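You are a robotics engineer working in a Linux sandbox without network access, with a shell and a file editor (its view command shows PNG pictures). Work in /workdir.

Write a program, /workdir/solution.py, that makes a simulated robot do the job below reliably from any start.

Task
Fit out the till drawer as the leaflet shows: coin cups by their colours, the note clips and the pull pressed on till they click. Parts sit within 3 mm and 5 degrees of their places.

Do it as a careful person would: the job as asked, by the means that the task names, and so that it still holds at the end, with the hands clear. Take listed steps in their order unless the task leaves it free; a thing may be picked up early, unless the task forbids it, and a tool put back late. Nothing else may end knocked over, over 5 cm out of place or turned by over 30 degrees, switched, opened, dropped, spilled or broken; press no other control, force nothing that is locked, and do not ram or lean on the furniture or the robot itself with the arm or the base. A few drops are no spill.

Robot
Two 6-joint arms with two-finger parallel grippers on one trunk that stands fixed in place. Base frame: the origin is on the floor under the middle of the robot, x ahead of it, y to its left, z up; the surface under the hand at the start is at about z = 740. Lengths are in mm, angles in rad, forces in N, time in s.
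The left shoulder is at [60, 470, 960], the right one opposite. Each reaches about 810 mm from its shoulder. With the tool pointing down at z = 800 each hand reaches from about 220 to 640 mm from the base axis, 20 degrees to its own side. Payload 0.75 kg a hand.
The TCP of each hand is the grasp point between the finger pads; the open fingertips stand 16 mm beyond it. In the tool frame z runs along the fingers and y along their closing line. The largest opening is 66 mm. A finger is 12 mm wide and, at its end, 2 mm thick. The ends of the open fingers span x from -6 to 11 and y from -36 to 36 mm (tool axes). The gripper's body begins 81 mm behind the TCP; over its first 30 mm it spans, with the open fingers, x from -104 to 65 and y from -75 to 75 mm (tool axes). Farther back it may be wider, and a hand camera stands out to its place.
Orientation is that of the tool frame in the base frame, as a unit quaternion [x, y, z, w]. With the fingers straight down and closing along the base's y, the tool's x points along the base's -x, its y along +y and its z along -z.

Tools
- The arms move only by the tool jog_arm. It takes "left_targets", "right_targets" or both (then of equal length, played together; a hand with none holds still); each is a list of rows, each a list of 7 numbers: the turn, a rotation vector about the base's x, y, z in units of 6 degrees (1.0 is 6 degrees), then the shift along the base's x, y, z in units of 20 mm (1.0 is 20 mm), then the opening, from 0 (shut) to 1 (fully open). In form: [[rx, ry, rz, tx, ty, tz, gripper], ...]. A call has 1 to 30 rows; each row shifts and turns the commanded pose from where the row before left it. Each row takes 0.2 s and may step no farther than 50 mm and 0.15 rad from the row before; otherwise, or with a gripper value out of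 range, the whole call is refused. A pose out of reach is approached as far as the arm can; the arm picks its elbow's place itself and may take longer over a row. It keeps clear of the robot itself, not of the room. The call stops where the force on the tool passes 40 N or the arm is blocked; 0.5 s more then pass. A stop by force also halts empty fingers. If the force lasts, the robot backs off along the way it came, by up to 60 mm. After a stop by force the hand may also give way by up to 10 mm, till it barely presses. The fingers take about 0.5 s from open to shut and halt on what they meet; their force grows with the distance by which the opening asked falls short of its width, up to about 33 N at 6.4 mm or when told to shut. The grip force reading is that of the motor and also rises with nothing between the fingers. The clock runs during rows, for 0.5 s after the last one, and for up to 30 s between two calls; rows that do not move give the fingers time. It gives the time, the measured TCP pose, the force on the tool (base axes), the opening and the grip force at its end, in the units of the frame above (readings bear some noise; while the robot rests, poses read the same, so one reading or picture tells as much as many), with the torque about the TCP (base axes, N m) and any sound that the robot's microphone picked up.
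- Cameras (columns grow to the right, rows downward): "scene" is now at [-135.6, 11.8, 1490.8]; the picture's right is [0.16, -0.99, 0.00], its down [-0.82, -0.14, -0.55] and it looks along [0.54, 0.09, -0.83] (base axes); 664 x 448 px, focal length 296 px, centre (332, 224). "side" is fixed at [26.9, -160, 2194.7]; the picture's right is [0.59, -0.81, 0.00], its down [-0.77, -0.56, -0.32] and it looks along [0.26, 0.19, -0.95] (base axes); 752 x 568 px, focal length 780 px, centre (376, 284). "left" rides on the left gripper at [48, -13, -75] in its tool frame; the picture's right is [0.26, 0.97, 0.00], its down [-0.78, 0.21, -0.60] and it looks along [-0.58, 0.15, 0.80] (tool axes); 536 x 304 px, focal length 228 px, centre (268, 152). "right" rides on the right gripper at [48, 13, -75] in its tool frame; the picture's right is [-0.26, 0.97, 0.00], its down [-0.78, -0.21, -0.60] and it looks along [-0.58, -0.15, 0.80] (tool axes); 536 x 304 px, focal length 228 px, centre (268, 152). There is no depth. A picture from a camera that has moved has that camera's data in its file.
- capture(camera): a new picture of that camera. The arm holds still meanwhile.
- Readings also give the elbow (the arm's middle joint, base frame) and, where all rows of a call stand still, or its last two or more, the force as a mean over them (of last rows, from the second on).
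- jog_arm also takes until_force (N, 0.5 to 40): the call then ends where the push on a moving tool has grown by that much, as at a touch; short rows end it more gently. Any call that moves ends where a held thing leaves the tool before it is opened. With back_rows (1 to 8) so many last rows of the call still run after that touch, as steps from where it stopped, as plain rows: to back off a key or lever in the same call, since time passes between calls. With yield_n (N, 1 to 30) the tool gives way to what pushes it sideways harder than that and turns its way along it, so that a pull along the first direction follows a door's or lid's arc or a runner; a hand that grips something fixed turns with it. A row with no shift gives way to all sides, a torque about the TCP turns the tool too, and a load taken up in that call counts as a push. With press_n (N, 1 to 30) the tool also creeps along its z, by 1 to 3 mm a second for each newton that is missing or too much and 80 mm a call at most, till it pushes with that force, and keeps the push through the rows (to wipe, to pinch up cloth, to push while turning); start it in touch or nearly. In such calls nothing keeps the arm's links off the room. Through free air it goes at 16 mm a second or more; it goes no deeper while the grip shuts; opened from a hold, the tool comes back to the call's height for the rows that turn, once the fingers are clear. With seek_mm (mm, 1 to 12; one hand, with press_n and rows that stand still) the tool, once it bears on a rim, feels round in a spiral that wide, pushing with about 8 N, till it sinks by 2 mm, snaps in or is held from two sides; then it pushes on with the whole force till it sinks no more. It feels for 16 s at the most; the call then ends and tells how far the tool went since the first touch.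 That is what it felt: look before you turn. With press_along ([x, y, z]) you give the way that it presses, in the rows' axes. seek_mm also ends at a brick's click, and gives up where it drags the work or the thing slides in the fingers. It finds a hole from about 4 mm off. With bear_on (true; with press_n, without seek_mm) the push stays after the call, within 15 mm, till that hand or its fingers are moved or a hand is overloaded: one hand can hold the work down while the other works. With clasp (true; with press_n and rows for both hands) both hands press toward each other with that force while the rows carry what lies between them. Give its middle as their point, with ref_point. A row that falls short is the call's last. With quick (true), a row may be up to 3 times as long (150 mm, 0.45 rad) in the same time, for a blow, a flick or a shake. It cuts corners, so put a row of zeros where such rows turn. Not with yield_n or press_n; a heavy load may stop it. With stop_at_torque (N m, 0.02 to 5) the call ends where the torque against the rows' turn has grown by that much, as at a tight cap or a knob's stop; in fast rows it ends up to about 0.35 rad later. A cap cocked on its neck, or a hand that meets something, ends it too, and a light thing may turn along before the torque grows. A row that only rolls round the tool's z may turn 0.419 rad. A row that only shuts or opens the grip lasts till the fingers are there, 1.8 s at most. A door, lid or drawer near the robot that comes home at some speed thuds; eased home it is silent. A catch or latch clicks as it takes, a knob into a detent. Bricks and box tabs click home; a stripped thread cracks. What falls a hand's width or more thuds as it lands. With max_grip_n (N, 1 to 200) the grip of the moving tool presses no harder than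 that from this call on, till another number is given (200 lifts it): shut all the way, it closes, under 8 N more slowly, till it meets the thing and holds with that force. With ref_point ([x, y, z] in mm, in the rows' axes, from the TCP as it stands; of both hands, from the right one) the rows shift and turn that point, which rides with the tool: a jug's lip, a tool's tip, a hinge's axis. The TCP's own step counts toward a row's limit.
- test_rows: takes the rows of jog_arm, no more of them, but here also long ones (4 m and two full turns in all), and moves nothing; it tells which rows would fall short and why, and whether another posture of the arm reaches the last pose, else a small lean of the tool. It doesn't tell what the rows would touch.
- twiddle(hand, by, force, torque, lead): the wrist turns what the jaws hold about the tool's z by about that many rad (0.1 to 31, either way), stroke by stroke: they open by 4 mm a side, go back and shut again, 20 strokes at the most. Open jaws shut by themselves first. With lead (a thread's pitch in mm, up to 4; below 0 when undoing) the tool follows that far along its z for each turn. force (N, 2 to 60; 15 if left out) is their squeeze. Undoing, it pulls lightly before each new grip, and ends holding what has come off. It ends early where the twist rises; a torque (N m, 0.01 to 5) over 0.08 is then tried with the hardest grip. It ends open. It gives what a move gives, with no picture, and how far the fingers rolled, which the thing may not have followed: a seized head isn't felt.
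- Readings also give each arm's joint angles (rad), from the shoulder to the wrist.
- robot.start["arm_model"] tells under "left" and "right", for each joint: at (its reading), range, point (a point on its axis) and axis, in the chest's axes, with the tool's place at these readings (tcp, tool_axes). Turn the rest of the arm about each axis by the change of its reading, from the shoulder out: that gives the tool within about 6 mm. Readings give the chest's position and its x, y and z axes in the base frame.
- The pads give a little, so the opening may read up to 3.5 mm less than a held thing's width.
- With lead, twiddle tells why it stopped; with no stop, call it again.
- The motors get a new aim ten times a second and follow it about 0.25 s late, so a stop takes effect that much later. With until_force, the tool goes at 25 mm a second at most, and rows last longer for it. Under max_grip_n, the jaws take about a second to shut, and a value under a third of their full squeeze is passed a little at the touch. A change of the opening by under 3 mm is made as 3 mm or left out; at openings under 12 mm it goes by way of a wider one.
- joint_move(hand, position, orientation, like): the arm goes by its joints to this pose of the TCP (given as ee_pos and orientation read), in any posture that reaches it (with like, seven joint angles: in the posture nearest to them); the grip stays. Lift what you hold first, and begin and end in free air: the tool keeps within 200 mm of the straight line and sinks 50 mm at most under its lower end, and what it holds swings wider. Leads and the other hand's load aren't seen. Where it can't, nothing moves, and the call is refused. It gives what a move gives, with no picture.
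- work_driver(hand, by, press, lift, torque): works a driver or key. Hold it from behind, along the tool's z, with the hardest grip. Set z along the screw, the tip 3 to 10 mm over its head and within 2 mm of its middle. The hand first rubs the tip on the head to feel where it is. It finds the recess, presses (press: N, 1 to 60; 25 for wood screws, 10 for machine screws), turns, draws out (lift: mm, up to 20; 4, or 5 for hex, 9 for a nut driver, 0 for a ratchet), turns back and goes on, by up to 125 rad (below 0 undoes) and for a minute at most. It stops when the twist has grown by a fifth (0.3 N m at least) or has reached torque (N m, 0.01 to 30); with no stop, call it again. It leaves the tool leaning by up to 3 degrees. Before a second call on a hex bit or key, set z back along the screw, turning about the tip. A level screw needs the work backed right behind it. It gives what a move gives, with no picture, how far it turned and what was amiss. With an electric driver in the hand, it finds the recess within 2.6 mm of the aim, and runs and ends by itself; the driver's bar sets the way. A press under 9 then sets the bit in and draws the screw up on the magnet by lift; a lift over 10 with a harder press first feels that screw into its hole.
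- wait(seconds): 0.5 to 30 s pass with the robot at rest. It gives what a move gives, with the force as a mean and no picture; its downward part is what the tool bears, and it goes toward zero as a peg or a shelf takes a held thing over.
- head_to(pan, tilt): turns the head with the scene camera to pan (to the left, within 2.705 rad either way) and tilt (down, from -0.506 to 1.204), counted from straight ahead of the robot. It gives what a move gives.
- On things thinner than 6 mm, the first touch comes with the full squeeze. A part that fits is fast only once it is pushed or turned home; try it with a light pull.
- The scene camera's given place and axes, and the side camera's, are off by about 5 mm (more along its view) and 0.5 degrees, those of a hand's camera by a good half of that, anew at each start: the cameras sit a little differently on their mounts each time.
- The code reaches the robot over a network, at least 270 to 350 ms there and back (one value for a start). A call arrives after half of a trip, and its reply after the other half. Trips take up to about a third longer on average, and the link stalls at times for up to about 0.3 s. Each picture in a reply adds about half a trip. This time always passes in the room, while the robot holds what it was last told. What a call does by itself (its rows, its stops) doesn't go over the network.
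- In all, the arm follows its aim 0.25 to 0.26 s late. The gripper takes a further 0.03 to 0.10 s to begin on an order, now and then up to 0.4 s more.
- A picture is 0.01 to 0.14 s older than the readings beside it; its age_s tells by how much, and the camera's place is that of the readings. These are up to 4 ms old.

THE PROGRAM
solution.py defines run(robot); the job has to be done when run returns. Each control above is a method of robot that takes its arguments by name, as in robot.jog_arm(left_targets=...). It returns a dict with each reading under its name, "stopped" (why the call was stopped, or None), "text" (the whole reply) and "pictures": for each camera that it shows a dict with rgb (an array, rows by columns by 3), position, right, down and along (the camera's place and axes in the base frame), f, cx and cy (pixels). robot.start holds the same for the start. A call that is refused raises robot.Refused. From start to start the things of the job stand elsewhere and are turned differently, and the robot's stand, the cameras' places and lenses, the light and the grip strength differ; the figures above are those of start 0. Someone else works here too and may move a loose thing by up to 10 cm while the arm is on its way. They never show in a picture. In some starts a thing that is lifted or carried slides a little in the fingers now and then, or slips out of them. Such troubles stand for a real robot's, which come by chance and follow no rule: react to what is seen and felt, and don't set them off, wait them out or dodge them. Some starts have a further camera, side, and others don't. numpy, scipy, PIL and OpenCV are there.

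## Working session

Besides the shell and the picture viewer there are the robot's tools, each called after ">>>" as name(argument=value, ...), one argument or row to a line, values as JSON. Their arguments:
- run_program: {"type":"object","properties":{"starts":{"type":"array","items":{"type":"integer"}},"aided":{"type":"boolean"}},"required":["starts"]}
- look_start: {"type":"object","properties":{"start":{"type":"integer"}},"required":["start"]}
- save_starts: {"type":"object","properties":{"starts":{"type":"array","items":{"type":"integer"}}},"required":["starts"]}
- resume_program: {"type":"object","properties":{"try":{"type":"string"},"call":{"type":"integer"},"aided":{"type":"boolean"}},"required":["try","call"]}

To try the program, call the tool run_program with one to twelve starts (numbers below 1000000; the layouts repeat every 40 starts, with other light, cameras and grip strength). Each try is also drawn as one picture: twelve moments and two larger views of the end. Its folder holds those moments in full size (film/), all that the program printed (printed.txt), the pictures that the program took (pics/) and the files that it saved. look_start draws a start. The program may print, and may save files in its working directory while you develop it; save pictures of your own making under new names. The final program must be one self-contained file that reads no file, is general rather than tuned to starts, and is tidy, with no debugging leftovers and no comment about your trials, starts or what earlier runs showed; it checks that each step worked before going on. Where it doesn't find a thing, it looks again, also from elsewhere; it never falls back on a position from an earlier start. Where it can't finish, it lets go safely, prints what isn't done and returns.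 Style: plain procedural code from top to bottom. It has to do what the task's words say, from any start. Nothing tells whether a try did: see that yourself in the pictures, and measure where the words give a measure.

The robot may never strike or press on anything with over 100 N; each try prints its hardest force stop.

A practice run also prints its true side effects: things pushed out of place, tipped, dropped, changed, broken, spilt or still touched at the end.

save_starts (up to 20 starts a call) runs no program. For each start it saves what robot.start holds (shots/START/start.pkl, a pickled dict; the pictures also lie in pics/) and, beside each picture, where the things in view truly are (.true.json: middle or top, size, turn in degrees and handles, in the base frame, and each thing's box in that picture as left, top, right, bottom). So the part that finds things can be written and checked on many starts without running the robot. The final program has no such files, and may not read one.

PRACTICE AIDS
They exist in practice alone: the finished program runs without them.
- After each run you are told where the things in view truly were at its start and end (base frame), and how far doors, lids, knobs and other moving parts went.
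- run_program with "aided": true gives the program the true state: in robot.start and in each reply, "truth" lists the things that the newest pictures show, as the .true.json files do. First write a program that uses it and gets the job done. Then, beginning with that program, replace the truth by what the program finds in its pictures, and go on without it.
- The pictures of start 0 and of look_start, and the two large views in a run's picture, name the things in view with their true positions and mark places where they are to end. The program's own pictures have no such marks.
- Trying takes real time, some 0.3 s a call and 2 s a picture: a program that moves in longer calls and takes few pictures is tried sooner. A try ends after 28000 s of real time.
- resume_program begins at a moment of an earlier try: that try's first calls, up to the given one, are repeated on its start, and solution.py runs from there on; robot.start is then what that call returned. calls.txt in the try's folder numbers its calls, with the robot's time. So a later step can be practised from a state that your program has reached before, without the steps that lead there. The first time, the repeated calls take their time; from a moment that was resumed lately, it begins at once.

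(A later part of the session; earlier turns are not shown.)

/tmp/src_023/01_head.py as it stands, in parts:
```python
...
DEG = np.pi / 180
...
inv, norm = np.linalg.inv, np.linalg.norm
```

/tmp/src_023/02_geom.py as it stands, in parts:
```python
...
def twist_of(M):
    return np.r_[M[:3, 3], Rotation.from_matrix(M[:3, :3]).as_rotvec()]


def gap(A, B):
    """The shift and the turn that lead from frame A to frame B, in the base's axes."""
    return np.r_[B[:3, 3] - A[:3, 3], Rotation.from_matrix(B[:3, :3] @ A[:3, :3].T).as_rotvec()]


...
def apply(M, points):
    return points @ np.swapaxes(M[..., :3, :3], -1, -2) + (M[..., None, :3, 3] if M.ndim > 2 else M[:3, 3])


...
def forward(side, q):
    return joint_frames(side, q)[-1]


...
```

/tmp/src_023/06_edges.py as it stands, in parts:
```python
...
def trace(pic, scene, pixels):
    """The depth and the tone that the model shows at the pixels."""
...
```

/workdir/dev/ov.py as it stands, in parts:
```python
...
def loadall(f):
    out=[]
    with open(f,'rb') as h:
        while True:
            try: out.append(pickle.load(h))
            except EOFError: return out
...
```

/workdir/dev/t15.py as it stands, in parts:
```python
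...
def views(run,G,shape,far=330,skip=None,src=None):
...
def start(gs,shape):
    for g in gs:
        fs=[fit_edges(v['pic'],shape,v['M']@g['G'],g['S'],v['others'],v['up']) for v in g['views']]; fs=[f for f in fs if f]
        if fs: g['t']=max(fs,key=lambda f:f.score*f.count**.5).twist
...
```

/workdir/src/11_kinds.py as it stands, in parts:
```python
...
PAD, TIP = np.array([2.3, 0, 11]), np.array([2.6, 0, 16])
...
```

```bash
cd /workdir/dev; cat > t50.py <<'E'
"""pull: tool path in the believed box frame after pressing"""
from ov import *
import re
for run in sorted(glob.glob('/workdir/runs/'+sys.argv[1]+'*')):
    J=loadall(run+'/jogs.pkl'); V=loadall(run+'/views.pkl'); L=open(run+'/trace.txt').read().split('\n')
    s=[i for i,l in enumerate(L) if 'STEP 18' in l]
    if not s: continue
    for l in L[s[0]:]:
        if ' pressed ' in l and 'truth' not in l:
            c=int(l.split()[0]); v=[v for v in V if v['call']>c][0]; b=dict(v['bodies']); B=b['box']; P=inv(B)@b['pull']
            js=[j for j in J if c-2<=j['call']<=c+7]; side=js[0]['side']
            t={x['name']:x for x in v['truth']}
            if 'brass pull' in t and 'oak front' in t: rel=(np.array(t['brass pull']['centre'])-t['oak front']['centre'])@B[:3,:3]
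            else: rel=None
            T0=inv(B)@forward(side,js[0]['q'][None])[0] if 0 else None
            print(run[-2:],c,'true rel',None if rel is None else rel.round(1),'bel',(P[:3,3]-[0,-105,31]).round(1), 'rot',(twist_of(P)[3:]/DEG).round(1))
            for j in js:
                if j['side']!=side: continue
                T=inv(B)@tool_frame(side,j['q']) if 'tool_frame' in globals() else inv(B)@forward(side,j['q'])
                if T0 is None: T0=T; print('   z',T[:3,2].round(2))
                print('    ',j['call'],(apply(T,PAD)-apply(T0,PAD)).round(1),(twist_of(T@inv(T0))[3:]/DEG).round(1),(j['F'][:3]@B[:3,:3]).round(0))
E
grep -n "^def " ../src/08_reach.py ../src/05_state.py; python3 t50.py 024 2>&1 | head -150
```

```text
../src/08_reach.py:3:def cheapest(costs, count):
../src/08_reach.py:8:def limbs(arm):
../src/08_reach.py:13:def arm_of(node):
../src/08_reach.py:17:def other(arm):
../src/08_reach.py:21:def bodies_on_table(*but):
../src/08_reach.py:26:def bodies_of(arm):
../src/08_reach.py:32:def within(points, low, high):
../src/08_reach.py:36:def room_around(points, bodies, most, level=TABLE):
../src/08_reach.py:52:def hand_room(arm, frames, openings, bodies, most=10, level=TABLE):
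../src/08_reach.py:62:def strain(arm, frames):
../src/08_reach.py:71:def stance_cost(arm, frames, openings, bodies):
../src/08_reach.py:81:def arm_room(arm, path, most=25, bodies=None):
../src/08_reach.py:93:def imagine(arm, M=None):
../src/05_state.py:6:def spread_of(mm, degrees):
../src/05_state.py:10:def add_node(name, parent, M, spread, shape=None, **more):
../src/05_state.py:20:def doubt(node, spread):
../src/05_state.py:25:def pose(node):
../src/05_state.py:29:def known(node):
../src/05_state.py:33:def loosen(thing, spread, about=None):
../src/05_state.py:40:def put(thing, parent, M, spread, about=None):
../src/05_state.py:47:def sway(node):
../src/05_state.py:59:def relation(thing, viewer):
../src/05_state.py:65:def learn(thing, viewer, fit):
../src/05_state.py:81:def camera_frame(shot):
../src/05_state.py:87:def sharpen(side, q, point, place):
../src/05_state.py:93:def read_joints(reply, name, side):
../src/05_state.py:97:def add_arm(name, side, start):
../src/05_state.py:112:def take_readings(reply):
80 478 true rel [  0.3 -15.   -0. ] bel [  0.3 -13.4  -0.1] rot [ 0.1  0.1 -0.2]
   z [ 0.  0. -1.]
     477 [0. 0. 0.] [ 0. -0.  0.] [-7. -4.  1.]
     478 [-0.1  0.3 -0.1] [-0.1 -0.  -0.2] [-6. -4.  1.]
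     482 [-2.2  1.2  9.5] [-0.6  0.2  0.4] [ 5.  2. -3.]
     483 [-2.5  1.8 67.4] [-0.5 -0.1  0.4] [ 0. -0. -2.]
82 235 true rel [ -1.8 -20.9   3. ] bel [ -2.8 -13.4   3.4] rot [-0.1 -0.1  0.2]
   z [-0.6  -0.02 -0.8 ]
     234 [0. 0. 0.] [ 0. -0.  0.] [ 0. -7. 10.]
     235 [-0.2  0.7  0. ] [-0.6  0.1  0.1] [  3. -11.  10.]
     238 [  1.6 -10.9  -2.9] [-1.  -0.  -0.3] [-1.  5. -5.]
     239 [  1.5 -13.5  -2.5] [-0.8  0.3  0.6] [-2.  5. -5.]
82 258 true rel [  0.8 -23.3  -1. ] bel [  0.1 -15.5  -0.6] rot [-0.2 -1.1  0.2]
   z [-0.6  -0.03 -0.8 ]
     257 [0. 0. 0.] [0. 0. 0.] [ 2. -7.  3.]
     258 [-0.1  1.1  0.4] [ 0.1 -0.2  0.3] [ 2. -9.  3.]
     261 [ 1.9 -6.6 -1.4] [-0.  -0.3 -0.4] [-2.  7. -4.]
     262 [ -0.8 -11.3   1.5] [0.  0.9 0.8] [-1.  6. -4.]
82 275 true rel [ -0.1 -21.2   2. ] bel [ -2.  -15.3   2.1] rot [-0.2 -0.4  0.4]
   z [-0.59 -0.02 -0.81]
     274 [0. 0. 0.] [-0. -0. -0.] [ 1. -9.  4.]
     275 [0.  0.7 0.1] [-0.1 -0.   0.2] [  3. -10.   4.]
     278 [  1.6 -10.4  -1.1] [-0.2  0.2 -0.4] [-2.  5. -4.]
     279 [  0.3 -11.7  -1.5] [-0.3  0.3 -0.3] [ 0.  5. -3.]
82 296 true rel [ -0.5 -24.2  -1. ] bel [ -0.3 -12.   -0.3] rot [-0.1  3.4 -0.1]
   z [-0.68 -0.03 -0.74]
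     295 [0. 0. 0.] [ 0. -0.  0.] [ 1. -8.  3.]
     296 [-0.2  2.6  0.2] [ 0.2 -0.3  0.3] [ 2. -7.  2.]
     299 [ 1.3 -6.4 -2. ] [ 0.  -0.2 -0.3] [-1.  6. -4.]
     300 [-0.  -7.2  3.8] [ 1.3 -3.5  0.7] [ 0.  3. -4.]
82 315 true rel [  1.5 -20.6   3. ] bel [ -1.4 -12.4   3. ] rot [0.  1.3 0.2]
   z [-0.6  -0.02 -0.8 ]
     314 [0. 0. 0.] [0. 0. 0.] [  2. -10.   5.]
     315 [-0.5  2.   0.1] [-0.1  0.   0.2] [  3. -11.   5.]
     318 [ 0.5 -8.9 -2.8] [-0.4 -0.  -0.3] [-1.  8. -5.]
     319 [ -0.9 -11.2  -1.8] [ 0.1 -1.   0.4] [-1.  5. -4.]
82 336 true rel [  2.5 -20.7   3. ] bel [ -0.3 -12.3   2.6] rot [-0.1 -0.2  0.2]
   z [-0.58 -0.02 -0.81]
     335 [0. 0. 0.] [-0.  0. -0.] [ 1. -7.  3.]
     336 [-0.4  1.8  0.4] [-0.2  0.   0.1] [  3. -10.   5.]
     340 [-1.1  3.7  8.8] [-0.8 -0.1 -0.2] [-1. -0. -4.]
     341 [-1.   5.2 65.1] [-0.7 -0.1 -0.7] [ 0. -0. -4.]
82 406 true rel [  0.5 -14.3   0. ] bel [ -0.3 -12.9  -1.7] rot [ 0.1 -0.5  0.3]
   z [ 0.04  0.04 -1.  ]
     405 [0. 0. 0.] [ 0. -0.  0.] [ 2. -5.  0.]
     406 [-0.3  1.7 -0.2] [-0.  -0.  -0.1] [  4. -10.   2.]
     410 [-0.1  3.9  9.7] [ 0.1  0.  -0.2] [-0.  0. -4.]
     411 [ 0.7  5.2 66.7] [ 0.1 -0.4 -0.6] [-1.  1. -3.]
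83 248 true rel [ -0.1 -15.   -0. ] bel [  0.7 -13.7  -0.1] rot [0.1 0.  0. ]
   z [ 0.04  0.04 -1.  ]
     247 [0. 0. 0.] [-0. -0.  0.] [-6. -4.  0.]
     248 [-0.6  4.  -0.6] [ 0.1 -0.1  0.1] [-7. -6.  0.]
     252 [-0.9  2.7  9.4] [-0.   0.2  0. ] [ 1.  1. -3.]
     253 [-0.4  2.2 66. ] [0.1 0.6 0. ] [-0. -0. -2.]
84 271 true rel [ -0.6 -15.    0. ] bel [ -0.8 -13.9   1.6] rot [0.1 0.2 0.4]
   z [-0.22 -0.   -0.98]
     270 [0. 0. 0.] [ 0. -0.  0.] [ 1. -1. -0.]
     271 [-0.2  0.2 -0.1] [-0.2 -0.2  0.1] [ 5. -6.  2.]
     274 [-0.3 -2.2 10.6] [-0.7 -0.8  0.4] [ 1.  1. -4.]
     275 [ 0.1 -2.9 67.2] [-0.7 -0.9  0.5] [ 0.  2. -2.]
     278 [29.1 25.6 43.3] [ 9.4  3.3 -7.9] [-6.  5. -2.]
85 213 true rel [  1.  -18.1   0. ] bel [  1.2 -16.5   1.2] rot [-0.6 -0.4 -0.2]
   z [ 0.21  0.02 -0.98]
     212 [0. 0. 0.] [-0. -0. -0.] [-8. -5.  1.]
     213 [0.5 0.4 0.4] [-0.2 -0.  -0.1] [-10.  -6.   3.]
     217 [-0.1  3.   9.5] [ 0.  -0.1  0.1] [ 2.  1. -4.]
     218 [-0.8  3.4 66.3] [-0.1  0.2  0.6] [-0. -0. -3.]
85 276 true rel [ -0.8 -14.    0. ] bel [ -1.6 -14.4   1.4] rot [-0.1 -0.1  0.3]
   z [ 0.03  0.04 -1.  ]
     275 [0. 0. 0.] [ 0. -0. -0.] [ 4. -4.  1.]
     276 [-0.   0.2  0.2] [-0.2 -0.4 -0. ] [ 7. -7.  4.]
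     280 [-0.8  2.4  9.7] [-0.3 -0.4  0.1] [ 1. -1. -3.]
     281 [ 1.2  2.7 68. ] [-0.  -0.9 -0.3] [ 1.  0. -3.]
85 324 true rel [ -0.8 -16.   -1. ] bel [ -2.5 -16.4  -1.2] rot [0.  1.9 0.5]
   z [ 0.03  0.01 -1.  ]
     323 [0. 0. 0.] [ 0.  0. -0.] [ 6. -4. -1.]
     324 [-0.6  1.  -0.4] [-0.1 -0.1  0.3] [ 7. -7.  1.]
     328 [-1.4  5.9 12.8] [0.2 0.2 0. ] [-1.  1. -4.]
     329 [ 0.   5.1 67.8] [ 0.2 -0.  -0.2] [-1. -0. -2.]
90 235 true rel [  0.8 -18.   -0. ] bel [  0.3 -16.6  -1. ] rot [-0.6 -0.4 -0.1]
   z [ 0.02 -0.01 -1.  ]
     234 [0. 0. 0.] [-0. -0. -0.] [-3. -5.  1.]
     235 [-0.   0.5 -0.4] [-0.3  0.   0.1] [ -4. -11.   4.]
     239 [-1.7  4.  12.4] [ 0.1 -0.2  0.2] [ 1.  0. -4.]
     240 [-2.1  4.6 70.1] [-0.1 -0.2  0.2] [ 0.  1. -3.]
95 382 true rel [ -0.6 -14.   -0. ] bel [  1.9 -13.7  -1.2] rot [0.3 0.1 0.3]
   z [-0.2   0.03 -0.98]
     381 [0. 0. 0.] [-0. -0. -0.] [ -8. -11.  -4.]
     382 [ 0.1  2.2 -0.1] [-0.  -0.1 -0.1] [ -8. -10.  -4.]
     386 [-2.8  3.1 15.2] [ 0.1  0.4 -0.1] [-0.  1. -3.]
     387 [-1.6  1.9 73.1] [ 0.1  0.5 -0.2] [-0. -1. -3.]
96 340 true rel [  0.3 -13.6   0. ] bel [  0.5 -14.1   0. ] rot [  -0.  -179.3    0.5]
   z [-0.03  0.01 -1.  ]
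     339 [0. 0. 0.] [ 0.  0. -0.] [-1. -4.  1.]
     340 [ 0.4  0.7 -0.2] [-0.2  0.1 -0.2] [-2. -6.  2.]
     344 [-0.2  2.9 11.5] [-0.1 -0.1  0.1] [ 1.  0. -4.]
     345 [ 0.1  3.3 69.9] [-0.2 -0.1  0.4] [-0.  0. -2.]
96 421 true rel [  0.3 -13.6   0. ] bel [  0.8 -13.6  -0.1] rot [-0.1  0.2 -0.2]
   z [ 0.    0.01 -1.  ]
     420 [0. 0. 0.] [-0. -0.  0.] [-3. -5.  1.]
     421 [-0.1  0.4  0.1] [-0.3 -0.1 -0.1] [-3. -8.  4.]
     425 [0.3 2.4 9.5] [-0.5 -0.1  0.1] [-0.  1. -3.]
     426 [-0.5  3.4 66.7] [-0.4  0.3  0.2] [ 1.  1. -4.]
96 459 true rel [ -0.3 -14.9   0. ] bel [  0.1 -14.2   0.1] rot [-0.1  0.7 -0.4]
   z [-0.01  0.02 -1.  ]
     458 [0. 0. 0.] [-0.  0.  0.] [-1. -4. -1.]
     459 [-0.2  1.6  0.3] [-0.5 -0.1  0.4] [-2. -5.  1.]
     463 [-0.6  2.1 12.2] [-0.4 -0.   0.4] [ 1.  3. -3.]
     464 [-1.   1.6 70.2] [-0.3  0.   0.4] [-0.  1. -3.]
```

```bash
cd /workdir/dev; for r in 019 020 021 022 023; do python3 st.py $r 18 2>/dev/null | cut -c1-330; done; grep -n "def brace" -A32 /tmp/src_023/*.py | cut -d- -f3- | cut -c1-170; grep -n "def insert" -A26 /tmp/src_023/15_seat.py | cut -c1-170
```

```text
40 18 @247 L10 a2 -1/-0 R(-2/-1)
42 18 @537 L10 a4 2/3 R(-2/-1)
80 18 @778 L10 [789]!a part slipped out of the! L10 L10 R10 a3 8/9 47/51 R(-2/-1) *snap R(0/0)
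82 18 @955 L10 a1 4/5 34/37 R(-3/-1) *snap R(-0/-0)
90 18 @894 R10 a2 -3/-1 35/37 [943]!no way to take a pull!
95 18 @957 L10 a3 3/6 32/39 [1011]!no way to take a pull!
/tmp/src_023/15_seat.py:111:def brace(arm):
    """Grips the box's back wall near its middle."""
    grasps, pusher = world.box.kind.grasps, other(arm)
    frames = pose(world.box) @ grasps.frames
    costs = stance_cost(arm, frames, grasps.widths + 14, bodies_on_table() + bodies_of(pusher))
    costs += (apply(grasps.frames, PAD[None])[:, 0, X] / 12) ** 2
    if costs.min() > 60:
        raise Trouble('the box cannot be held')
    grip_box(arm, grasps.frames[costs.argmin()], grasps.widths[costs.argmin()])


def expect_in(place, part, proud):
    """Takes the part to be in the place, and to stand out of it by up to that much."""
    place.part = part
    home = pose(world.box) @ shift(*place.M[:3, 3]) @ inv(misfit(part, place)) @ shift(*-place.M[:3, 3]) @ inv(pose(world.box)) @ pose(part)
    put(part, world.box, shift(*-proud / 2 * way_in(place)) @ home, *seated_spread(place, max(proud / 2, 1)))


def leave_in(arm, place):
    """Lets go of the part in its place, and looks at it from above."""
    part = arm.held
    let_go(arm, 5)
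    expect_in(place, part, max(height(part, place), 0))
    lift(arm, 12)
    lift(arm, HOVER - 12)
    set_fingers(arm, 66)
    see_box(arm.camera, part)


def seat(arm, place, turn):
    """Brings the held part over its place and tries till it goes in."""
    part, entry = arm.held, place.kind.entry
    park(other(arm))
90:def insert(arm, place):
91-    """Takes the lined-up part in. A long board would pivot and jam if one end were caught, so it first goes only a little way."""
92-    kind, clicks = place.kind, world.clicks
93-    if kind.shape.radius > 120:
94-        slide(arm, tool_for(arm.held, place, kind.entry - 9), 2.5, learning=0)
95-        if not is_guided(arm, place):
96-            return False
97-    press(arm, way_in(place), min(kind.push, 12), kind.entry + 3)
98-    guided, straight = is_guided(arm, place), pose(world.box)[:3, :3] @ place.way
99-    if not guided:
100-        press(arm, straight, min(kind.push, 12), 60, seek_mm=3)
101-        guided = is_guided(arm, place)
102-    if guided and kind.push > 12:
103-        press(arm, straight, kind.push, 10)
104-        is_guided(arm, place)  # dev
105-    press(arm, straight, 1, 0)
106-    place.clicked = world.clicks > clicks
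107-    dev_note('eased', place.clicked, DEV.last[arm.name + '_wrist_force'], height(arm.held, place))  # dev
108-    return guided or place.clicked
109-
110-
111-def brace(arm):
112-    """Grips the box's back wall near its middle."""
113-    grasps, pusher = world.box.kind.grasps, other(arm)
114-    frames = pose(world.box) @ grasps.frames
115-    costs = stance_cost(arm, frames, grasps.widths + 14, bodies_on_table() + bodies_of(pusher))
116-    costs += (apply(grasps.frames, PAD[None])[:, 0, X] / 12) ** 2
```

```bash
cd /workdir; cat src/14_box.py; cat src/08_reach.py
```

```text
# ---------------------------------------------------------------- sliding the box within reach

def see_box(camera, *things):
    """Like look, for a picture that must show the box."""
    loosen(world.box, spread_of((.3, .3, 0), (0, 0, .06)))
    seen = look(camera, *things)
    if world.box.seen is False and look(world.scene, world.box) is False:
        lose(world.box)
        raise Trouble('the box is not where it was')
    return seen


def placing_frames(place):
    """The tool frames, counted from the box, that have room at a place when the earlier parts are in."""
    kind, firm = place.kind, place.kind.grasps.costs < 2
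    frames = np.vstack([shift(*-2.5 * place.way) @ place.M @ turn @ kind.grasps.frames[firm] for turn in kind.alike])
    widths, down = np.tile(kind.grasps.widths[firm], len(kind.alike)), frames[:, Z, Z] < -.45
    bodies = [(world.box.shape, np.eye(4))] + [(earlier.kind.shape, earlier.M) for earlier in world.places[:place.number]]
    frames = frames[down][hand_room(world.arms[0], frames[down], widths[down] + 4, bodies, 3, 0) > .5]
    return frames[rng.permutation(len(frames))[:60]]


def reach_costs(spots, place, passing=PASSING):
    """How awkward a place is for the arms, with the box at each of the frames."""
    frames = spots[:, None] @ placing_frames(place)
    sides = [np.sign(pose(part)[Y, 3]) for part in loose_parts() if part.kind is place.kind and abs(pose(part)[Y, 3]) > 170]
    return np.min([np.maximum(strain(arm, frames), strain(arm, shift(z=HOVER) @ frames) - 1).min(1, initial=40)
                   + passing * np.mean(np.array(sides or [0]) == -arm.side) for arm in world.arms], 0)


def box_paths(goals):
    return np.array([between(pose(world.box), goal, 6) for goal in goals])


def best_spot(places):
    """The frame to which the box is best slid for the places, with the parts that are in the way; or None."""
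    start, count = pose(world.box), 3000
    goals = start @ spin(Z, rng.uniform(-.4, .4, count))
    goals[:, :2, 3] += rng.normal(size=(count, 2)) * rng.uniform(20, 170, (count, 1))
    rim = np.vstack([np.linspace(a, b, 14) for a, b in zip(RIM, np.roll(RIM, 1, 0))])
    goals = goals[(over_table(apply(goals, RIM)) > 15).all(1) & (norm(goals[:, :2, 3] - [400, 0], axis=1) < 200)][:500]
    goals = np.concatenate([[start], goals])
    swept = apply(box_paths(goals), rim).reshape(len(goals), -1, 3)
    costs = norm(goals[:, :3, 3] - start[:3, 3], axis=1) / 100 + 6 * (np.arange(len(goals)) > 0)
    blocked = []
    for thing in [fixture for fixture in world.fixtures if known(fixture)] + loose_parts():
        M = pose(thing)
        outline = ConvexHull(apply(M, thing.shape.corners.reshape(-1, 3))[:, :2]).equations
        room = (swept[..., :2] @ outline[:, :2].T + outline[:, 2]).max(2).min(1)
        blocks = (room < min(room[0] - 2, 14)) & ~in_box(M[:3, 3])
        costs += np.where(blocks, np.inf if thing.kind.grasps is None or thing.shape.radius > 100 else 7, 0)
        blocked.append((thing, blocks))
    able = np.flatnonzero(costs < np.inf)
    costs[able] += sum(reach_costs(goals[able], place) * (3 if place is places[0] else 1) for place in places)
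    best = costs.argmin()
    dev_note('box cost', costs[0], costs[best], goals[best][:2, 3], gap(start, goals[best])[5] / DEG, [t.name for t, b in blocked if b[best]])  # dev
    return (goals[best], [thing for thing, blocks in blocked if blocks[best]]) if best else None


def grip_box(arm, grasp, width):
    arm.opening = 66.
    travel(arm, shift(z=HOVER) @ pose(world.box) @ grasp)
    see_box(arm.camera)
    arm.opening = width + 14
    slide(arm, shift(z=25) @ pose(world.box) @ grasp, 15)
    slide(arm, pose(world.box) @ grasp, 7)
    set_fingers(arm, 0, max_grip_n=200)
    loosen(world.box, spread_of((2, 2, 0), (0, 0, .7)))
    dev_note('box grip', arm.name, width, arm.width)  # dev
    if not width - 5.5 < arm.width < width + 2.5:
        raise Trouble('the fingers did not close on the box as they should')


def release_box(arms):
    for arm in arms:
        arm.opening = arm.width + 16
    if arms:
        send(*map(standing, arms))
    for arm in arms:
        lift(arm)


def box_grips(goal):
    """Which hands take the box by which grasps, to slide it to a frame: both, if they can."""
    grasps, (left, right) = world.box.kind.grasps, world.arms
    frames = pose(world.box) @ grasps.frames
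    around = bodies_on_table(world.box, *(place.part for place in world.places))
    costs = [stance_cost(arm, frames, grasps.widths + 14, bodies_on_table()) + grasps.costs
             + stance_cost(arm, goal @ grasps.frames, grasps.widths + 16, around) for arm in world.arms]
    span = cdist(frames[:, :3, 3], frames[:, :3, 3])
    pairs = np.where(span > 170, costs[0][:, None] + costs[1] - span / 60, np.inf)
    for i, j in zip(*np.unravel_index(cheapest(pairs.ravel(), 40), pairs.shape)):
        imagine(left, frames[i])
        left.sweep = [(0, 0, HOVER)]
        room = arm_room(right, backward(right.side, np.array([frames[j], shift(z=HOVER) @ frames[j]])), 20, bodies_of(left))
        imagine(left)
        left.sweep = ()
        if room.min() > 15:
            return [(left, i), (right, j)]
    side, index = np.unravel_index(np.argmin(costs), np.shape(costs))
    if costs[side][index] == np.inf:
        raise Trouble('the box cannot be gripped')
    return [(world.arms[side], index)]


def slide_box(goal):
    grips = box_grips(goal)
    arms = [arm for arm, _ in grips]
    for arm in world.arms:
        park(arm)
    for arm, index in grips:
        grip_box(arm, world.box.kind.grasps.frames[index], world.box.kind.grasps.widths[index])
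    start = pose(world.box)
    path = between(start, goal, 4 + int(np.abs(apply(goal, RIM) - apply(start, RIM)).max() / 12))[1:]
    holds = [inv(start) @ wanted(arm) for arm in arms]
    try:
        send(*[(arm, rows_along(arm, backward(arm.side, path @ hold))) for arm, hold in zip(arms, holds)])
    finally:
        moved = np.mean([gap(start, arm.M @ inv(hold)) for arm, hold in zip(arms, holds)], 0)
        put(world.box, None, shift(*moved[:2]) @ start @ spin(Z, moved[5]), world.box.kind.leeway)
        release_box(arms)
    see_box(arms[-1].camera)
    dev_note('slid', gap(pose(world.box), goal) * [1, 1, 1, 57, 57, 57])  # dev


def move_aside(part, keep_off):
    """Sets a part down elsewhere."""
    onward = np.tile(part.kind.rest_costs[:part.kind.usual or None].min(0).clip(max=10), (2, 1))
    for _ in range(5):
        _, arm, index, extra = best_pick([part], onward)
        hold = arm, part.kind.grasps.frames[index], part.kind.grasps.widths[index]
        spots = (free_spot(part, rest, [hold], keep_off) for rest, cost in zip(part.kind.rests, part.kind.rest_costs[:, index]) if cost < np.inf)
        M = next((M for M in spots if M is not None), None)
        if M is None:
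            onward[int(arm is world.arms[1])] = np.inf
        elif take(part, arm, index, extra):
            lift(arm)
            return set_down(arm, M)
    raise Trouble('the %s cannot be moved aside' % part.name)


def bring_box(places):
    """Slides the box to where the arms reach the places well, if that is worth it."""
    empty_hands()
    for _ in range(3):
        find_lost()
        spot = best_spot(places)
        if spot is None:
            break
        goal, parts = spot
        for part in parts:
            move_aside(part, [(world.box_room, M) for M in box_paths([goal])[0]])
        slide_box(goal)
    return True
# ---------------------------------------------------------------- room and reach

def cheapest(costs, count):
    """The indices of up to so many finite costs, the lowest first."""
    return np.argsort(costs)[:min(count, (costs < np.inf).sum())]


def limbs(arm):
    frames = joint_frames(arm.side, backward(arm.side, arm.M))
    return [(world.upper_arm, frames[1]), (world.forearm, frames[2])]


def arm_of(node):
    return node if node is None or node.side else arm_of(node.parent)


def other(arm):
    return world.arms[arm is world.arms[0]]


def bodies_on_table(*but):
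    return [(node.shape, pose(node)) for node in world.nodes
            if node.shape is not None and known(node) and arm_of(node) is None and all(node is not b for b in but)]


def bodies_of(arm):
    """The arm with its fingers and what it holds; also shifted to where it is about to go."""
    bodies = limbs(arm) + [(node.shape, pose(node)) for node in world.nodes if node.shape is not None and arm_of(node) is arm]
    return bodies + [(shape, shift(*step) @ M) for step in arm.sweep for shape, M in bodies]


def within(points, low, high):
    return ((points > low) & (points < high)).all(-1)


def room_around(points, bodies, most, level=TABLE):
    """How much room each point has from the table's top and the bodies, up to a limit."""
    flat = points.reshape(-1, 3)
    heights = flat[:, Z].copy()
    room = np.minimum(heights - level, most)
    for shape, M in bodies:
        near = np.flatnonzero(heights < apply(M, shape.corners)[..., Z].max() + most)
        local = apply(inv(M), flat[near])
        close = within(local, shape.low - most, shape.high + most)
        near, local = near[close], local[close]
        for corners, planes in zip(shape.corners, shape.planes) if len(near) else ():
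            close = within(local, corners.min(0) - most, corners.max(0) + most)
            room[near[close]] = np.minimum(room[near[close]], distance(planes[None], local[close]))
    return room.reshape(points.shape[:-1])


def hand_room(arm, frames, openings, bodies, most=10, level=TABLE):
    """The room that the hand has at each tool frame. Its body is kept farther off than its fingers."""
    rooms = []
    for k in range(0, len(frames), 60):
        half = np.broadcast_to(openings, len(frames))[k:k + 60, None, None] / 2
        points = apply(frames[k:k + 60], arm.skin + half * arm.spreads)
        rooms.append((room_around(points, bodies, most + arm.margins.max(), level) - arm.margins).min(1))
    return np.concatenate(rooms) if rooms else np.zeros(0)


def strain(arm, frames):
    """How awkward each tool frame is for the arm; infinite where it is out of reach."""
    q = backward(arm.side, frames) - arm.offset
    reach = norm(frames[..., :3, 3] - WRIST_TO_TCP * frames[..., :3, Z] - shoulder(arm.side), axis=-1)
    spare = np.minimum(q - JOINT_LOW, JOINT_HIGH - q).min(-1)
    cost = (np.maximum(reach - 545, 0) / 25) ** 2 + (np.maximum(.25 - spare, 0) / .18) ** 2 + 4 * (1 + frames[..., Z, Z])
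    return np.where((spare > 0) & (reach < 591), cost + .05 * q[..., 5] ** 2, np.inf)


def stance_cost(arm, frames, openings, bodies):
    """The cost of coming down on each tool frame and standing there with the fingers that far apart."""
    cost = np.maximum(strain(arm, frames), strain(arm, shift(z=HOVER) @ frames) - 1)
    cost[frames[:, Z, Z] > -.45] = np.inf
    able = np.flatnonzero(cost < np.inf)
    room = hand_room(arm, frames[able], np.broadcast_to(openings, len(frames))[able], bodies, 5)
    cost[able] += np.where(room > .3, (np.maximum(4 - room, 0) / 2) ** 2, np.inf)
    return cost


def arm_room(arm, path, most=25, bodies=None):
    """The room that the whole arm and what it holds have at each row of joint angles."""
    frames = joint_frames(arm.side, path.T)
    bodies = bodies or bodies_on_table() + bodies_of(other(arm))
    room = hand_room(arm, frames[-1], max(arm.opening, arm.width), bodies, most)
    carried = [(frames[1], world.upper_arm.skin), (frames[2], world.forearm.skin)]
    if arm.held:
        carried.append((frames[-1] @ arm.held.M, arm.held.shape.skin))
    points = np.concatenate([apply(M, skin) for M, skin in carried], 1)
    return np.minimum(room, room_around(points, bodies, most).min(1))


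def imagine(arm, M=None):
    """Lets the arm stand at a tool frame for the sake of planning, or puts it back where it is."""
    arm.M = forward(arm.side, arm.q + arm.offset + arm.slack) if M is None else M
```

```bash
cd /workdir; cat > solution.py <<'E'
import numpy as np, cv2
def run(robot):
    s='left' if robot.start['left_width']<15 else 'right'
    n=[0]
    def pic(tag):
        r=robot.capture(camera=s); t={x['name']:x for x in r['truth']}
        cv2.imwrite('p%d.png'%n[0],np.asarray(r['pictures'][s]['rgb'])[...,::-1]); n[0]+=1
        p,f=t.get('brass pull'),t.get('oak front')
        print(tag,p and (p['centre'],p['yaw'],p['tilt']),f and f['centre'],r[s+'_ee_pos'],r[s+'_width'],r[s+'_wrist_force'])
    pic('start')
    robot.jog_arm(**{s+'_targets':[[0]*6+[15/66]]}); pic('open')
    robot.wait(seconds=2); pic('wait')
    for k in range(6):
        robot.jog_arm(**{s+'_targets':[[0]*5+[.2,15/66]]}); pic('lift')
E
```

```text
(no output)
```

>>> resume_program(
  try="024_start96",
  call=340,
  aided=true,
)

```text
start 96: the program crashed; ended at 695 s after 1 calls; force stops 0; side effects: till pull is still touched; picture: runs/025_start96/film.png
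truly, at the start (base frame, mm): till drawer box middle [483.0, -106.0, 767.0], turned -6.0 degrees; long divider middle [393.0, -364.0, 757.0], turned -6.0 degrees; long divider middle [387.0, -402.0, 757.0], turned -6.0 degrees; short divider middle [385.0, -440.0, 757.0], turned -6.0 degrees; short divider middle [381.0, -478.0, 757.0], turned -6.0 degrees; short divider middle [376.0, -515.0, 757.0], turned -6.0 degrees; oak front middle [396.0, -265.0, 763.0], turned 178.0 degrees; coin cup middle [450.0, 267.0, 760.0], turned -99.0 degrees; coin cup middle [462.0, 351.0, 760.0], turned 80.0 degrees; coin cup middle [437.0, 64.0, 760.0], turned -95.0 degrees; coin cup middle [307.0, 173.0, 760.0], turned -115.0 degrees; coin cup middle [368.0, 392.0, 760.0], turned 162.0 degrees; coin cup middle [342.0, 245.0, 760.0], turned -103.0 degrees; coin cup middle [309.0, 108.0, 760.0], turned 79.0 degrees; coin cup middle [519.0, 53.0, 760.0], turned 80.0 degrees; brass pull middle [288.0, -61.0, 748.0], turned -81.0 degrees
truly, at the end (base frame, mm): till drawer box middle [416.0, -23.0, 767.0], turned -19.0 degrees; long divider middle [408.0, -47.0, 761.0], turned -19.0 degrees; long divider middle [390.0, -100.0, 761.0], turned 161.0 degrees; short divider middle [386.0, -440.0, 757.0], turned -6.0 degrees; short divider middle [381.0, -478.0, 757.0], turned -6.0 degrees; short divider middle [376.0, -515.0, 757.0], turned -6.0 degrees; oak front middle [383.0, -123.0, 771.0], turned -19.0 degrees; coin cup middle [450.0, 267.0, 760.0], turned -99.0 degrees; coin cup middle [462.0, 351.0, 760.0], turned 80.0 degrees; coin cup middle [435.0, 176.0, 760.0], turned 4.0 degrees; coin cup middle [307.0, 173.0, 760.0], turned -115.0 degrees; coin cup middle [368.0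, 392.0, 760.0], turned 162.0 degrees; coin cup middle [342.0, 245.0, 760.0], turned -103.0 degrees; coin cup middle [284.0, 303.0, 760.0], turned 151.0 degrees; coin cup middle [532.0, 293.0, 760.0], turned 155.0 degrees; brass pull middle [379.0, -136.0, 771.0], turned 161.0 degrees
Traceback (most recent call last):
  File "solution.py", line 10, in run
    pic('start')
    ~~~^^^^^^^^^
  File "solution.py", line 9, in pic
    print(tag,p and (p['centre'],p['yaw'],p['tilt']),f and f['centre'],r[s+'_ee_pos'],r[s+'_width'],r[s+'_wrist_force'])
                                                                       ~^^^^^^^^^^^^^
KeyError: 'right_ee_pos'
```

```bash
cd /workdir; cat > solution.py <<'E'
import numpy as np, cv2
def run(robot):
    s='left' if robot.start['left_width']<15 else 'right'
    n=[0]
    def pic(tag,q):
        r=robot.capture(camera=s); t={x['name']:x for x in r['truth']}
        cv2.imwrite('p%d.png'%n[0],np.asarray(r['pictures'][s]['rgb'])[...,::-1]); n[0]+=1
        p,f=t.get('brass pull'),t.get('oak front')
        print(tag,p and (p['centre'],p['yaw'],p['tilt']),f and f['centre'],q[s+'_ee_pos'],q[s+'_width'],q[s+'_wrist_force'])
    pic('start',robot.start)
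    pic('open',robot.jog_arm(**{s+'_targets':[[0]*6+[15/66]]}))
    pic('wait',robot.wait(seconds=2))
    for k in range(7):
        pic('lift',robot.jog_arm(**{s+'_targets':[[0]*5+[.2,15/66]]}))
E
```

```text
(no output)
```

>>> resume_program(
  try="024_start96",
  call=340,
  aided=true,
)

```text
start 96: the program ran to its end; ended at 711 s after 19 calls; force stops 0; side effects: none; picture: runs/026_start96/film.png
truly, at the start (base frame, mm): till drawer box middle [483.0, -106.0, 767.0], turned -6.0 degrees; long divider middle [393.0, -364.0, 757.0], turned -6.0 degrees; long divider middle [387.0, -402.0, 757.0], turned -6.0 degrees; short divider middle [385.0, -440.0, 757.0], turned -6.0 degrees; short divider middle [381.0, -478.0, 757.0], turned -6.0 degrees; short divider middle [376.0, -515.0, 757.0], turned -6.0 degrees; oak front middle [396.0, -265.0, 763.0], turned 178.0 degrees; coin cup middle [450.0, 267.0, 760.0], turned -99.0 degrees; coin cup middle [462.0, 351.0, 760.0], turned 80.0 degrees; coin cup middle [437.0, 64.0, 760.0], turned -95.0 degrees; coin cup middle [307.0, 173.0, 760.0], turned -115.0 degrees; coin cup middle [368.0, 392.0, 760.0], turned 162.0 degrees; coin cup middle [342.0, 245.0, 760.0], turned -103.0 degrees; coin cup middle [309.0, 108.0, 760.0], turned 79.0 degrees; coin cup middle [519.0, 53.0, 760.0], turned 80.0 degrees; brass pull middle [288.0, -61.0, 748.0], turned -81.0 degrees
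truly, at the end (base frame, mm): till drawer box middle [417.0, -20.0, 767.0], turned -19.0 degrees; long divider middle [409.0, -44.0, 761.0], turned -19.0 degrees; long divider middle [391.0, -97.0, 761.0], turned 161.0 degrees; short divider middle [386.0, -440.0, 757.0], turned -6.0 degrees; short divider middle [381.0, -478.0, 757.0], turned -6.0 degrees; short divider middle [376.0, -515.0, 757.0], turned -6.0 degrees; oak front middle [384.0, -119.0, 771.0], turned -19.0 degrees; coin cup middle [450.0, 267.0, 760.0], turned -99.0 degrees; coin cup middle [462.0, 351.0, 760.0], turned 80.0 degrees; coin cup middle [435.0, 176.0, 760.0], turned 4.0 degrees; coin cup middle [307.0, 173.0, 760.0], turned -115.0 degrees; coin cup middle [368.0, 392.0, 760.0], turned 162.0 degrees; coin cup middle [342.0, 245.0, 760.0], turned -103.0 degrees; coin cup middle [284.0, 303.0, 760.0], turned 151.0 degrees; coin cup middle [532.0, 293.0, 760.0], turned 155.0 degrees; brass pull middle [380.0, -141.0, 753.0], turned 158.0 degrees
start ([379.0, -136.0, 771.0], 161.0, 91) [383.0, -123.0, 771.0] [370.1, -144.0, 787.5] 9.2 [-4.1, -5.6, 2.9]
open ([380.0, -141.0, 753.0], 158.0, 113) [384.0, -119.0, 771.0] [370.8, -141.7, 788.4] 15.2 [-3.7, -4.3, 1.4]
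wait ([380.0, -141.0, 753.0], 158.0, 113) [384.0, -119.0, 771.0] [370.8, -141.7, 788.4] 15.2 [-3.2, -4.7, 1.1]
lift ([380.0, -141.0, 753.0], 158.0, 113) [384.0, -119.0, 771.0] [370.4, -142.4, 788.9] 15.2 [-1.8, -3.6, 0.4]
lift ([380.0, -141.0, 753.0], 158.0, 113) [384.0, -119.0, 771.0] [369.1, -143.4, 789.1] 15.2 [-0.6, -2.2, -1.9]
lift ([380.0, -141.0, 753.0], 158.0, 113) [384.0, -119.0, 771.0] [368.9, -143.6, 790.3] 15.2 [-0.3, -0.4, -3.0]
lift ([380.0, -141.0, 753.0], 158.0, 113) [384.0, -119.0, 771.0] [368.5, -143.7, 792.4] 15.2 [0.7, 0.6, -2.8]
lift ([380.0, -141.0, 753.0], 158.0, 113) [384.0, -119.0, 771.0] [368.0, -143.9, 795.9] 15.2 [0.8, -1.1, -2.9]
lift ([380.0, -141.0, 753.0], 158.0, 113) [384.0, -119.0, 771.0] [368.1, -143.8, 800.9] 15.2 [0.9, 0.8, -2.9]
lift ([380.0, -141.0, 753.0], 158.0, 113) [384.0, -119.0, 771.0] [367.9, -144.0, 804.2] 15.2 [-0.2, -0.2, -3.4]
```

```bash
cd /workdir; cat > solution.py <<'E'
import numpy as np, cv2
def run(robot):
    s='left' if robot.start['left_width']<15 else 'right'
    n=[0]; w=np.array([np.sin(np.radians(19)),np.cos(np.radians(19)),0])
    def pic(tag,q):
        r=robot.capture(camera=s); t={x['name']:x for x in r['truth']}
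        cv2.imwrite('p%d.png'%n[0],np.asarray(r['pictures'][s]['rgb'])[...,::-1]); n[0]+=1
        p,f=t.get('brass pull'),t.get('oak front')
        print(tag,p and (p['centre'],p['yaw'],p['tilt']),f and f['centre'],q[s+'_ee_pos'],q[s+'_width'],q[s+'_wrist_force'])
    def go(d,o,**k): return robot.jog_arm(**{s+'_targets':[[0]*3+list(np.array(d)/20)+[o/66]]},**k)
    pic('start',robot.start)
    for k in range(3): pic('back',go(-3*w,0))
    pic('soft',go(0*w,0,max_grip_n=3))
    pic('open',go(0*w,12.3))
    pic('wait',robot.wait(seconds=3))
    for k in range(4):
        pic('lift',go([0,0,7],12.3))
E
```

```text
(no output)
```

>>> resume_program(
  try="024_start96",
  call=340,
  aided=true,
)

```text
start 96: the program ran to its end; ended at 715 s after 21 calls; force stops 0; side effects: none; picture: runs/027_start96/film.png
truly, at the start (base frame, mm): till drawer box middle [483.0, -106.0, 767.0], turned -6.0 degrees; long divider middle [393.0, -364.0, 757.0], turned -6.0 degrees; long divider middle [387.0, -402.0, 757.0], turned -6.0 degrees; short divider middle [385.0, -440.0, 757.0], turned -6.0 degrees; short divider middle [381.0, -478.0, 757.0], turned -6.0 degrees; short divider middle [376.0, -515.0, 757.0], turned -6.0 degrees; oak front middle [396.0, -265.0, 763.0], turned 178.0 degrees; coin cup middle [450.0, 267.0, 760.0], turned -99.0 degrees; coin cup middle [462.0, 351.0, 760.0], turned 80.0 degrees; coin cup middle [437.0, 64.0, 760.0], turned -95.0 degrees; coin cup middle [307.0, 173.0, 760.0], turned -115.0 degrees; coin cup middle [368.0, 392.0, 760.0], turned 162.0 degrees; coin cup middle [342.0, 245.0, 760.0], turned -103.0 degrees; coin cup middle [309.0, 108.0, 760.0], turned 79.0 degrees; coin cup middle [519.0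, 53.0, 760.0], turned 80.0 degrees; brass pull middle [288.0, -61.0, 748.0], turned -81.0 degrees
truly, at the end (base frame, mm): till drawer box middle [416.0, -22.0, 767.0], turned -19.0 degrees; long divider middle [408.0, -46.0, 761.0], turned -19.0 degrees; long divider middle [390.0, -99.0, 761.0], turned 161.0 degrees; short divider middle [386.0, -440.0, 757.0], turned -6.0 degrees; short divider middle [381.0, -478.0, 757.0], turned -6.0 degrees; short divider middle [376.0, -515.0, 757.0], turned -6.0 degrees; oak front middle [383.0, -122.0, 771.0], turned -19.0 degrees; coin cup middle [450.0, 267.0, 760.0], turned -99.0 degrees; coin cup middle [462.0, 351.0, 760.0], turned 80.0 degrees; coin cup middle [435.0, 176.0, 760.0], turned 4.0 degrees; coin cup middle [307.0, 173.0, 760.0], turned -115.0 degrees; coin cup middle [368.0, 392.0, 760.0], turned 162.0 degrees; coin cup middle [342.0, 245.0, 760.0], turned -103.0 degrees; coin cup middle [284.0, 303.0, 760.0], turned 151.0 degrees; coin cup middle [532.0, 293.0, 760.0], turned 155.0 degrees; brass pull middle [374.0, -151.0, 755.0], turned 158.0 degrees
start ([379.0, -136.0, 771.0], 161.0, 91) [383.0, -123.0, 771.0] [370.1, -144.0, 787.5] 9.2 [-4.1, -5.6, 2.9]
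back ([379.0, -136.0, 771.0], 161.0, 91) [383.0, -123.0, 771.0] [370.1, -144.0, 787.5] 9.0 [-0.7, -1.4, 1.6]
back ([379.0, -136.0, 770.0], 161.0, 91) [383.0, -123.0, 771.0] [370.1, -144.1, 787.3] 9.0 [2.9, 1.4, 3.5]
back ([378.0, -137.0, 770.0], 161.0, 91) [383.0, -123.0, 771.0] [369.7, -144.5, 787.2] 9.0 [4.9, 3.9, 2.0]
soft ([378.0, -137.0, 770.0], 161.0, 92) [383.0, -123.0, 771.0] [369.3, -144.7, 786.7] 9.9 [3.5, 3.2, 0.8]
open ([374.0, -151.0, 755.0], 158.0, 180) [383.0, -122.0, 771.0] [367.5, -147.3, 784.7] 10.8 [2.4, 3.2, -1.1]
wait ([374.0, -151.0, 755.0], 158.0, 180) [383.0, -122.0, 771.0] [367.2, -147.6, 784.2] 10.8 [0.7, 1.6, -0.6]
lift ([374.0, -151.0, 755.0], 158.0, 180) [383.0, -122.0, 771.0] [364.4, -150.1, 785.1] 10.8 [2.1, 2.2, -3.0]
lift ([374.0, -151.0, 755.0], 158.0, 180) [383.0, -122.0, 771.0] [363.6, -150.7, 792.0] 10.8 [0.3, 0.2, -3.0]
lift ([374.0, -151.0, 755.0], 158.0, 180) [383.0, -122.0, 771.0] [363.6, -151.1, 797.7] 10.8 [-0.9, 0.5, -2.4]
lift ([374.0, -151.0, 755.0], 158.0, 180) [383.0, -122.0, 771.0] [363.7, -150.5, 805.2] 10.8 [0.0, 0.3, -3.0]
```

```bash
cd /workdir/dev; cat ../src/02_geom.py | sed -n '45,90p'; sed -n '90,124p' ../src/05_state.py; cat > t51.py <<'E'
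"""joint stiffness"""
from ov import *
for run in sorted(glob.glob('/workdir/runs/024*')):
    J=loadall(run+'/jogs.pkl')
    for side in (1,-1):
        D=[];T=[]
        js=[j for j in J if j['side']==side and j['synced']]
        for j in js:
            M=forward(side,j['q']); Jm=np.array([gap(M,forward(side,j['q']+1e-5*e))/1e-5 for e in np.eye(6)])
            T.append(Jm@(j['F']*[.001,.001,.001,1,1,1])); D.append(j['aim']-j['q'])
        near=[k for k in range(len(js)-1) if js[k+1]['call']-js[k]['call']<4 and abs(js[k+1]['q']-js[k]['q']).max()<.2]
        D=np.diff(D,axis=0)[near];T=np.diff(T,axis=0)[near]
        K=-(D*T).sum(0)/(D*D).sum(0)
        print(run[-2:],side,K.round(0),(np.std(T+K*D,0)/np.std(T,0)).round(2))
E
python3 t51.py
```

```text
def apply(M, points):
    return points @ np.swapaxes(M[..., :3, :3], -1, -2) + (M[..., None, :3, 3] if M.ndim > 2 else M[:3, 3])


def unit(v):
    return v / (norm(v, axis=-1, keepdims=True) + 1e-12)


def shoulder(side):
    return np.array([60., 470. * side, 960.])


def joint_frames(side, q):
    """The frames after each of the six joints, and the tool's."""
    frames = [shift(*shoulder(side))]
    for (offset, axis), angle in zip(LINKS, q):
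        frames.append(frames[-1] @ shift(*offset) @ spin(axis, -side * angle if axis == Z else angle))
    return frames[1:] + [frames[-1] @ shift(z=WRIST_TO_TCP)]


def forward(side, q):
    return joint_frames(side, q)[-1]


def joint_twists(side, q, about=(0, 0, 0)):
    """The 6 x 6 matrix that takes small joint motions to the tool's twist about a point."""
    frames = joint_frames(side, q)
    axes = np.array([M[:3, axis] * (-side if axis == Z else 1) for M, (_, axis) in zip(frames, LINKS)])
    return np.vstack([np.cross([M[:3, 3] - about for M in frames[:6]], axes).T, axes.T])


def backward(side, M):
    """The joint angles, elbow up, for a tool frame or a stack of them."""
    wrist = M[..., :3, 3] - WRIST_TO_TCP * M[..., :3, 2] - shoulder(side)
    upper, fore, crank = np.hypot(59.55, 300), 300, np.arctan2(59.55, 300)
    bend = np.arccos(np.clip(((wrist ** 2).sum(-1) - upper ** 2 - fore ** 2) / (2 * upper * fore), -1, 1))
    heading = np.arctan2(wrist[..., Y], wrist[..., X])
    lift = (np.arctan2(norm(wrist[..., :2], axis=-1), wrist[..., Z]) - crank
            - np.arctan2(fore * np.sin(bend), upper + fore * np.cos(bend)))
    W = spin(Y, -lift - bend - crank) @ spin(Z, -heading) @ M
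    return np.stack([-side * heading, lift, bend + crank, -side * np.arctan2(W[..., 1, 2], W[..., 0, 2]),
                     np.arccos(np.clip(W[..., 2, 2], -1, 1)), -side * np.arctan2(W[..., 2, 1], -W[..., 2, 0])], -1)
    return q + np.linalg.pinv(joint_twists(side, q, near)[:3]) @ (place - near)


def read_joints(reply, name, side):
    return sharpen(side, np.delete(np.array(reply[name + '_joint angles'], float), 2), np.zeros(3), reply[name + '_ee_pos'])


def add_arm(name, side, start):
    q = read_joints(start, name, side)
    arm = add_node(name, None, forward(side, q), spread_of(np.array([1, .7, .7]) * DEG, (2.2, 2.2, 2.8)), hand_shape(side),
                   q=q, offset=np.zeros(6), slack=np.zeros(6), width=66., opening=66., held=None, parked=False, sweep=())
    arm.side, arm.play = side, add_node(name + ' play', None, None, spread_of(0, 0))
    arm.camera = add_node(name, arm, inv(arm.M) @ camera_frame(start['pictures'][name]), spread_of((2.5, 2.5, 5), .4))
    arm.camera.pic, arm.lens = picture(start['pictures'][name]), arm.camera.M[:3, 3].copy()
    arm.fingers = [add_node(name + ' finger', arm, shift(y=33 * s), spread_of(.15, .15), finger_shape(s)) for s in (-1, 1)]
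    skins = [finger.shape.skin for finger in arm.fingers] + [arm.shape.skin]
    arm.skin = np.vstack(skins)
    arm.spreads = np.repeat([[0, -1, 0], [0, 1, 0], [0, 0, 0]], [len(points) for points in skins], 0)
    arm.margins = np.clip(-arm.skin[:, Z] - 15, 0, 60) / 10
    return arm


def take_readings(reply):
    """Counts clicks and brings the arms' frames up to date. A joint that has moved has a new share of its play."""
    world.clicks += any(sound in str(reply.get('heard')) for sound in ('click', 'snap'))
    for arm in world.arms:
        q, arm.width = read_joints(reply, arm.name, arm.side), reply[arm.name + '_width']
        travel = np.abs(q - arm.q)
        if travel.max() > .004:
            arm.slack = np.zeros(6)
            doubt(arm.play, spread_of(.03 * DEG, .09))
            world.cov[arm.slot, arm.slot] += min(travel.max(), 1) * spread_of(.01 * DEG, .03)
        arm.q, arm.M = q, forward(arm.side, q + arm.offset + arm.slack)
        for finger, s in zip(arm.fingers, (-1, 1)):
            finger.M[Y, 3] = s * arm.width / 2
80 1 [ 0. -0.  0. -0.  0. -0.] [1. 1. 1. 1. 1. 1.]
80 -1 [ 23.  74. 107.   5.   3.   7.] [0.96 0.67 0.77 0.99 1.   0.73]
82 1 [ 67.  60. 123. -14.  24.   3.] [0.73 0.78 0.57 0.96 0.99 0.96]
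82 -1 [ 29.  41. 111.   1.  -6.   3.] [0.95 0.92 0.8  1.   1.   0.95]
83 1 [ 11.  35. 118.   3. -63.   9.] [0.99 0.93 0.49 1.   0.93 0.92]
83 -1 [ 33.  88. 129.   2. -17.   4.] [0.92 0.56 0.66 1.   0.99 0.88]
84 1 [ 39.  52. 102. -20.  24.   6.] [0.7  0.69 0.83 0.81 1.   0.78]
84 -1 [38. 60. 92.  9. 24.  4.] [0.93 0.68 0.84 0.97 0.98 0.86]
85 1 [ 23.  84. 121.  -3.  73.   9.] [0.96 0.57 0.72 1.   0.91 0.76]
85 -1 [ 12.  15.  21.   1. -18.   2.] [0.99 0.96 0.89 1.   0.95 0.94]
90 1 [  14. -138.   70.   -8.  -42.    5.] [0.99 0.36 0.27 0.94 0.55 1.06]
90 -1 [ 35.  68. 149.  -2. -18.   4.] [0.87 0.86 0.58 1.   1.   0.82]
95 1 [ 22.  63. 111.  -1.  11.   9.] [0.94 0.62 0.64 1.   1.   0.67]
95 -1 [25. 72. 83.  5.  5.  5.] [0.92 0.68 0.69 0.99 1.   0.74]
96 1 [ 40.  70. 125.   5.  44.   4.] [0.89 0.7  0.62 0.99 0.97 0.89]
96 -1 [ 63.  50. 108.  51. -15.   4.] [0.33 0.79 0.61 0.62 0.99 0.91]
```

```bash
cd /workdir; python3 - <<'E'
s=open('solution.py').read()
s=s[:s.index("    for k in range(3): pic('back'")]+"""    pic('soft',go(0*w,0,max_grip_n=2))
    pic('open',go(0*w,13))
    pic('wait',robot.wait(seconds=3))
    for k in range(6):
        pic('lift',go([0,0,5]+w,13))
"""
open('solution.py','w').write(s)
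E
```

```text
(no output)
```

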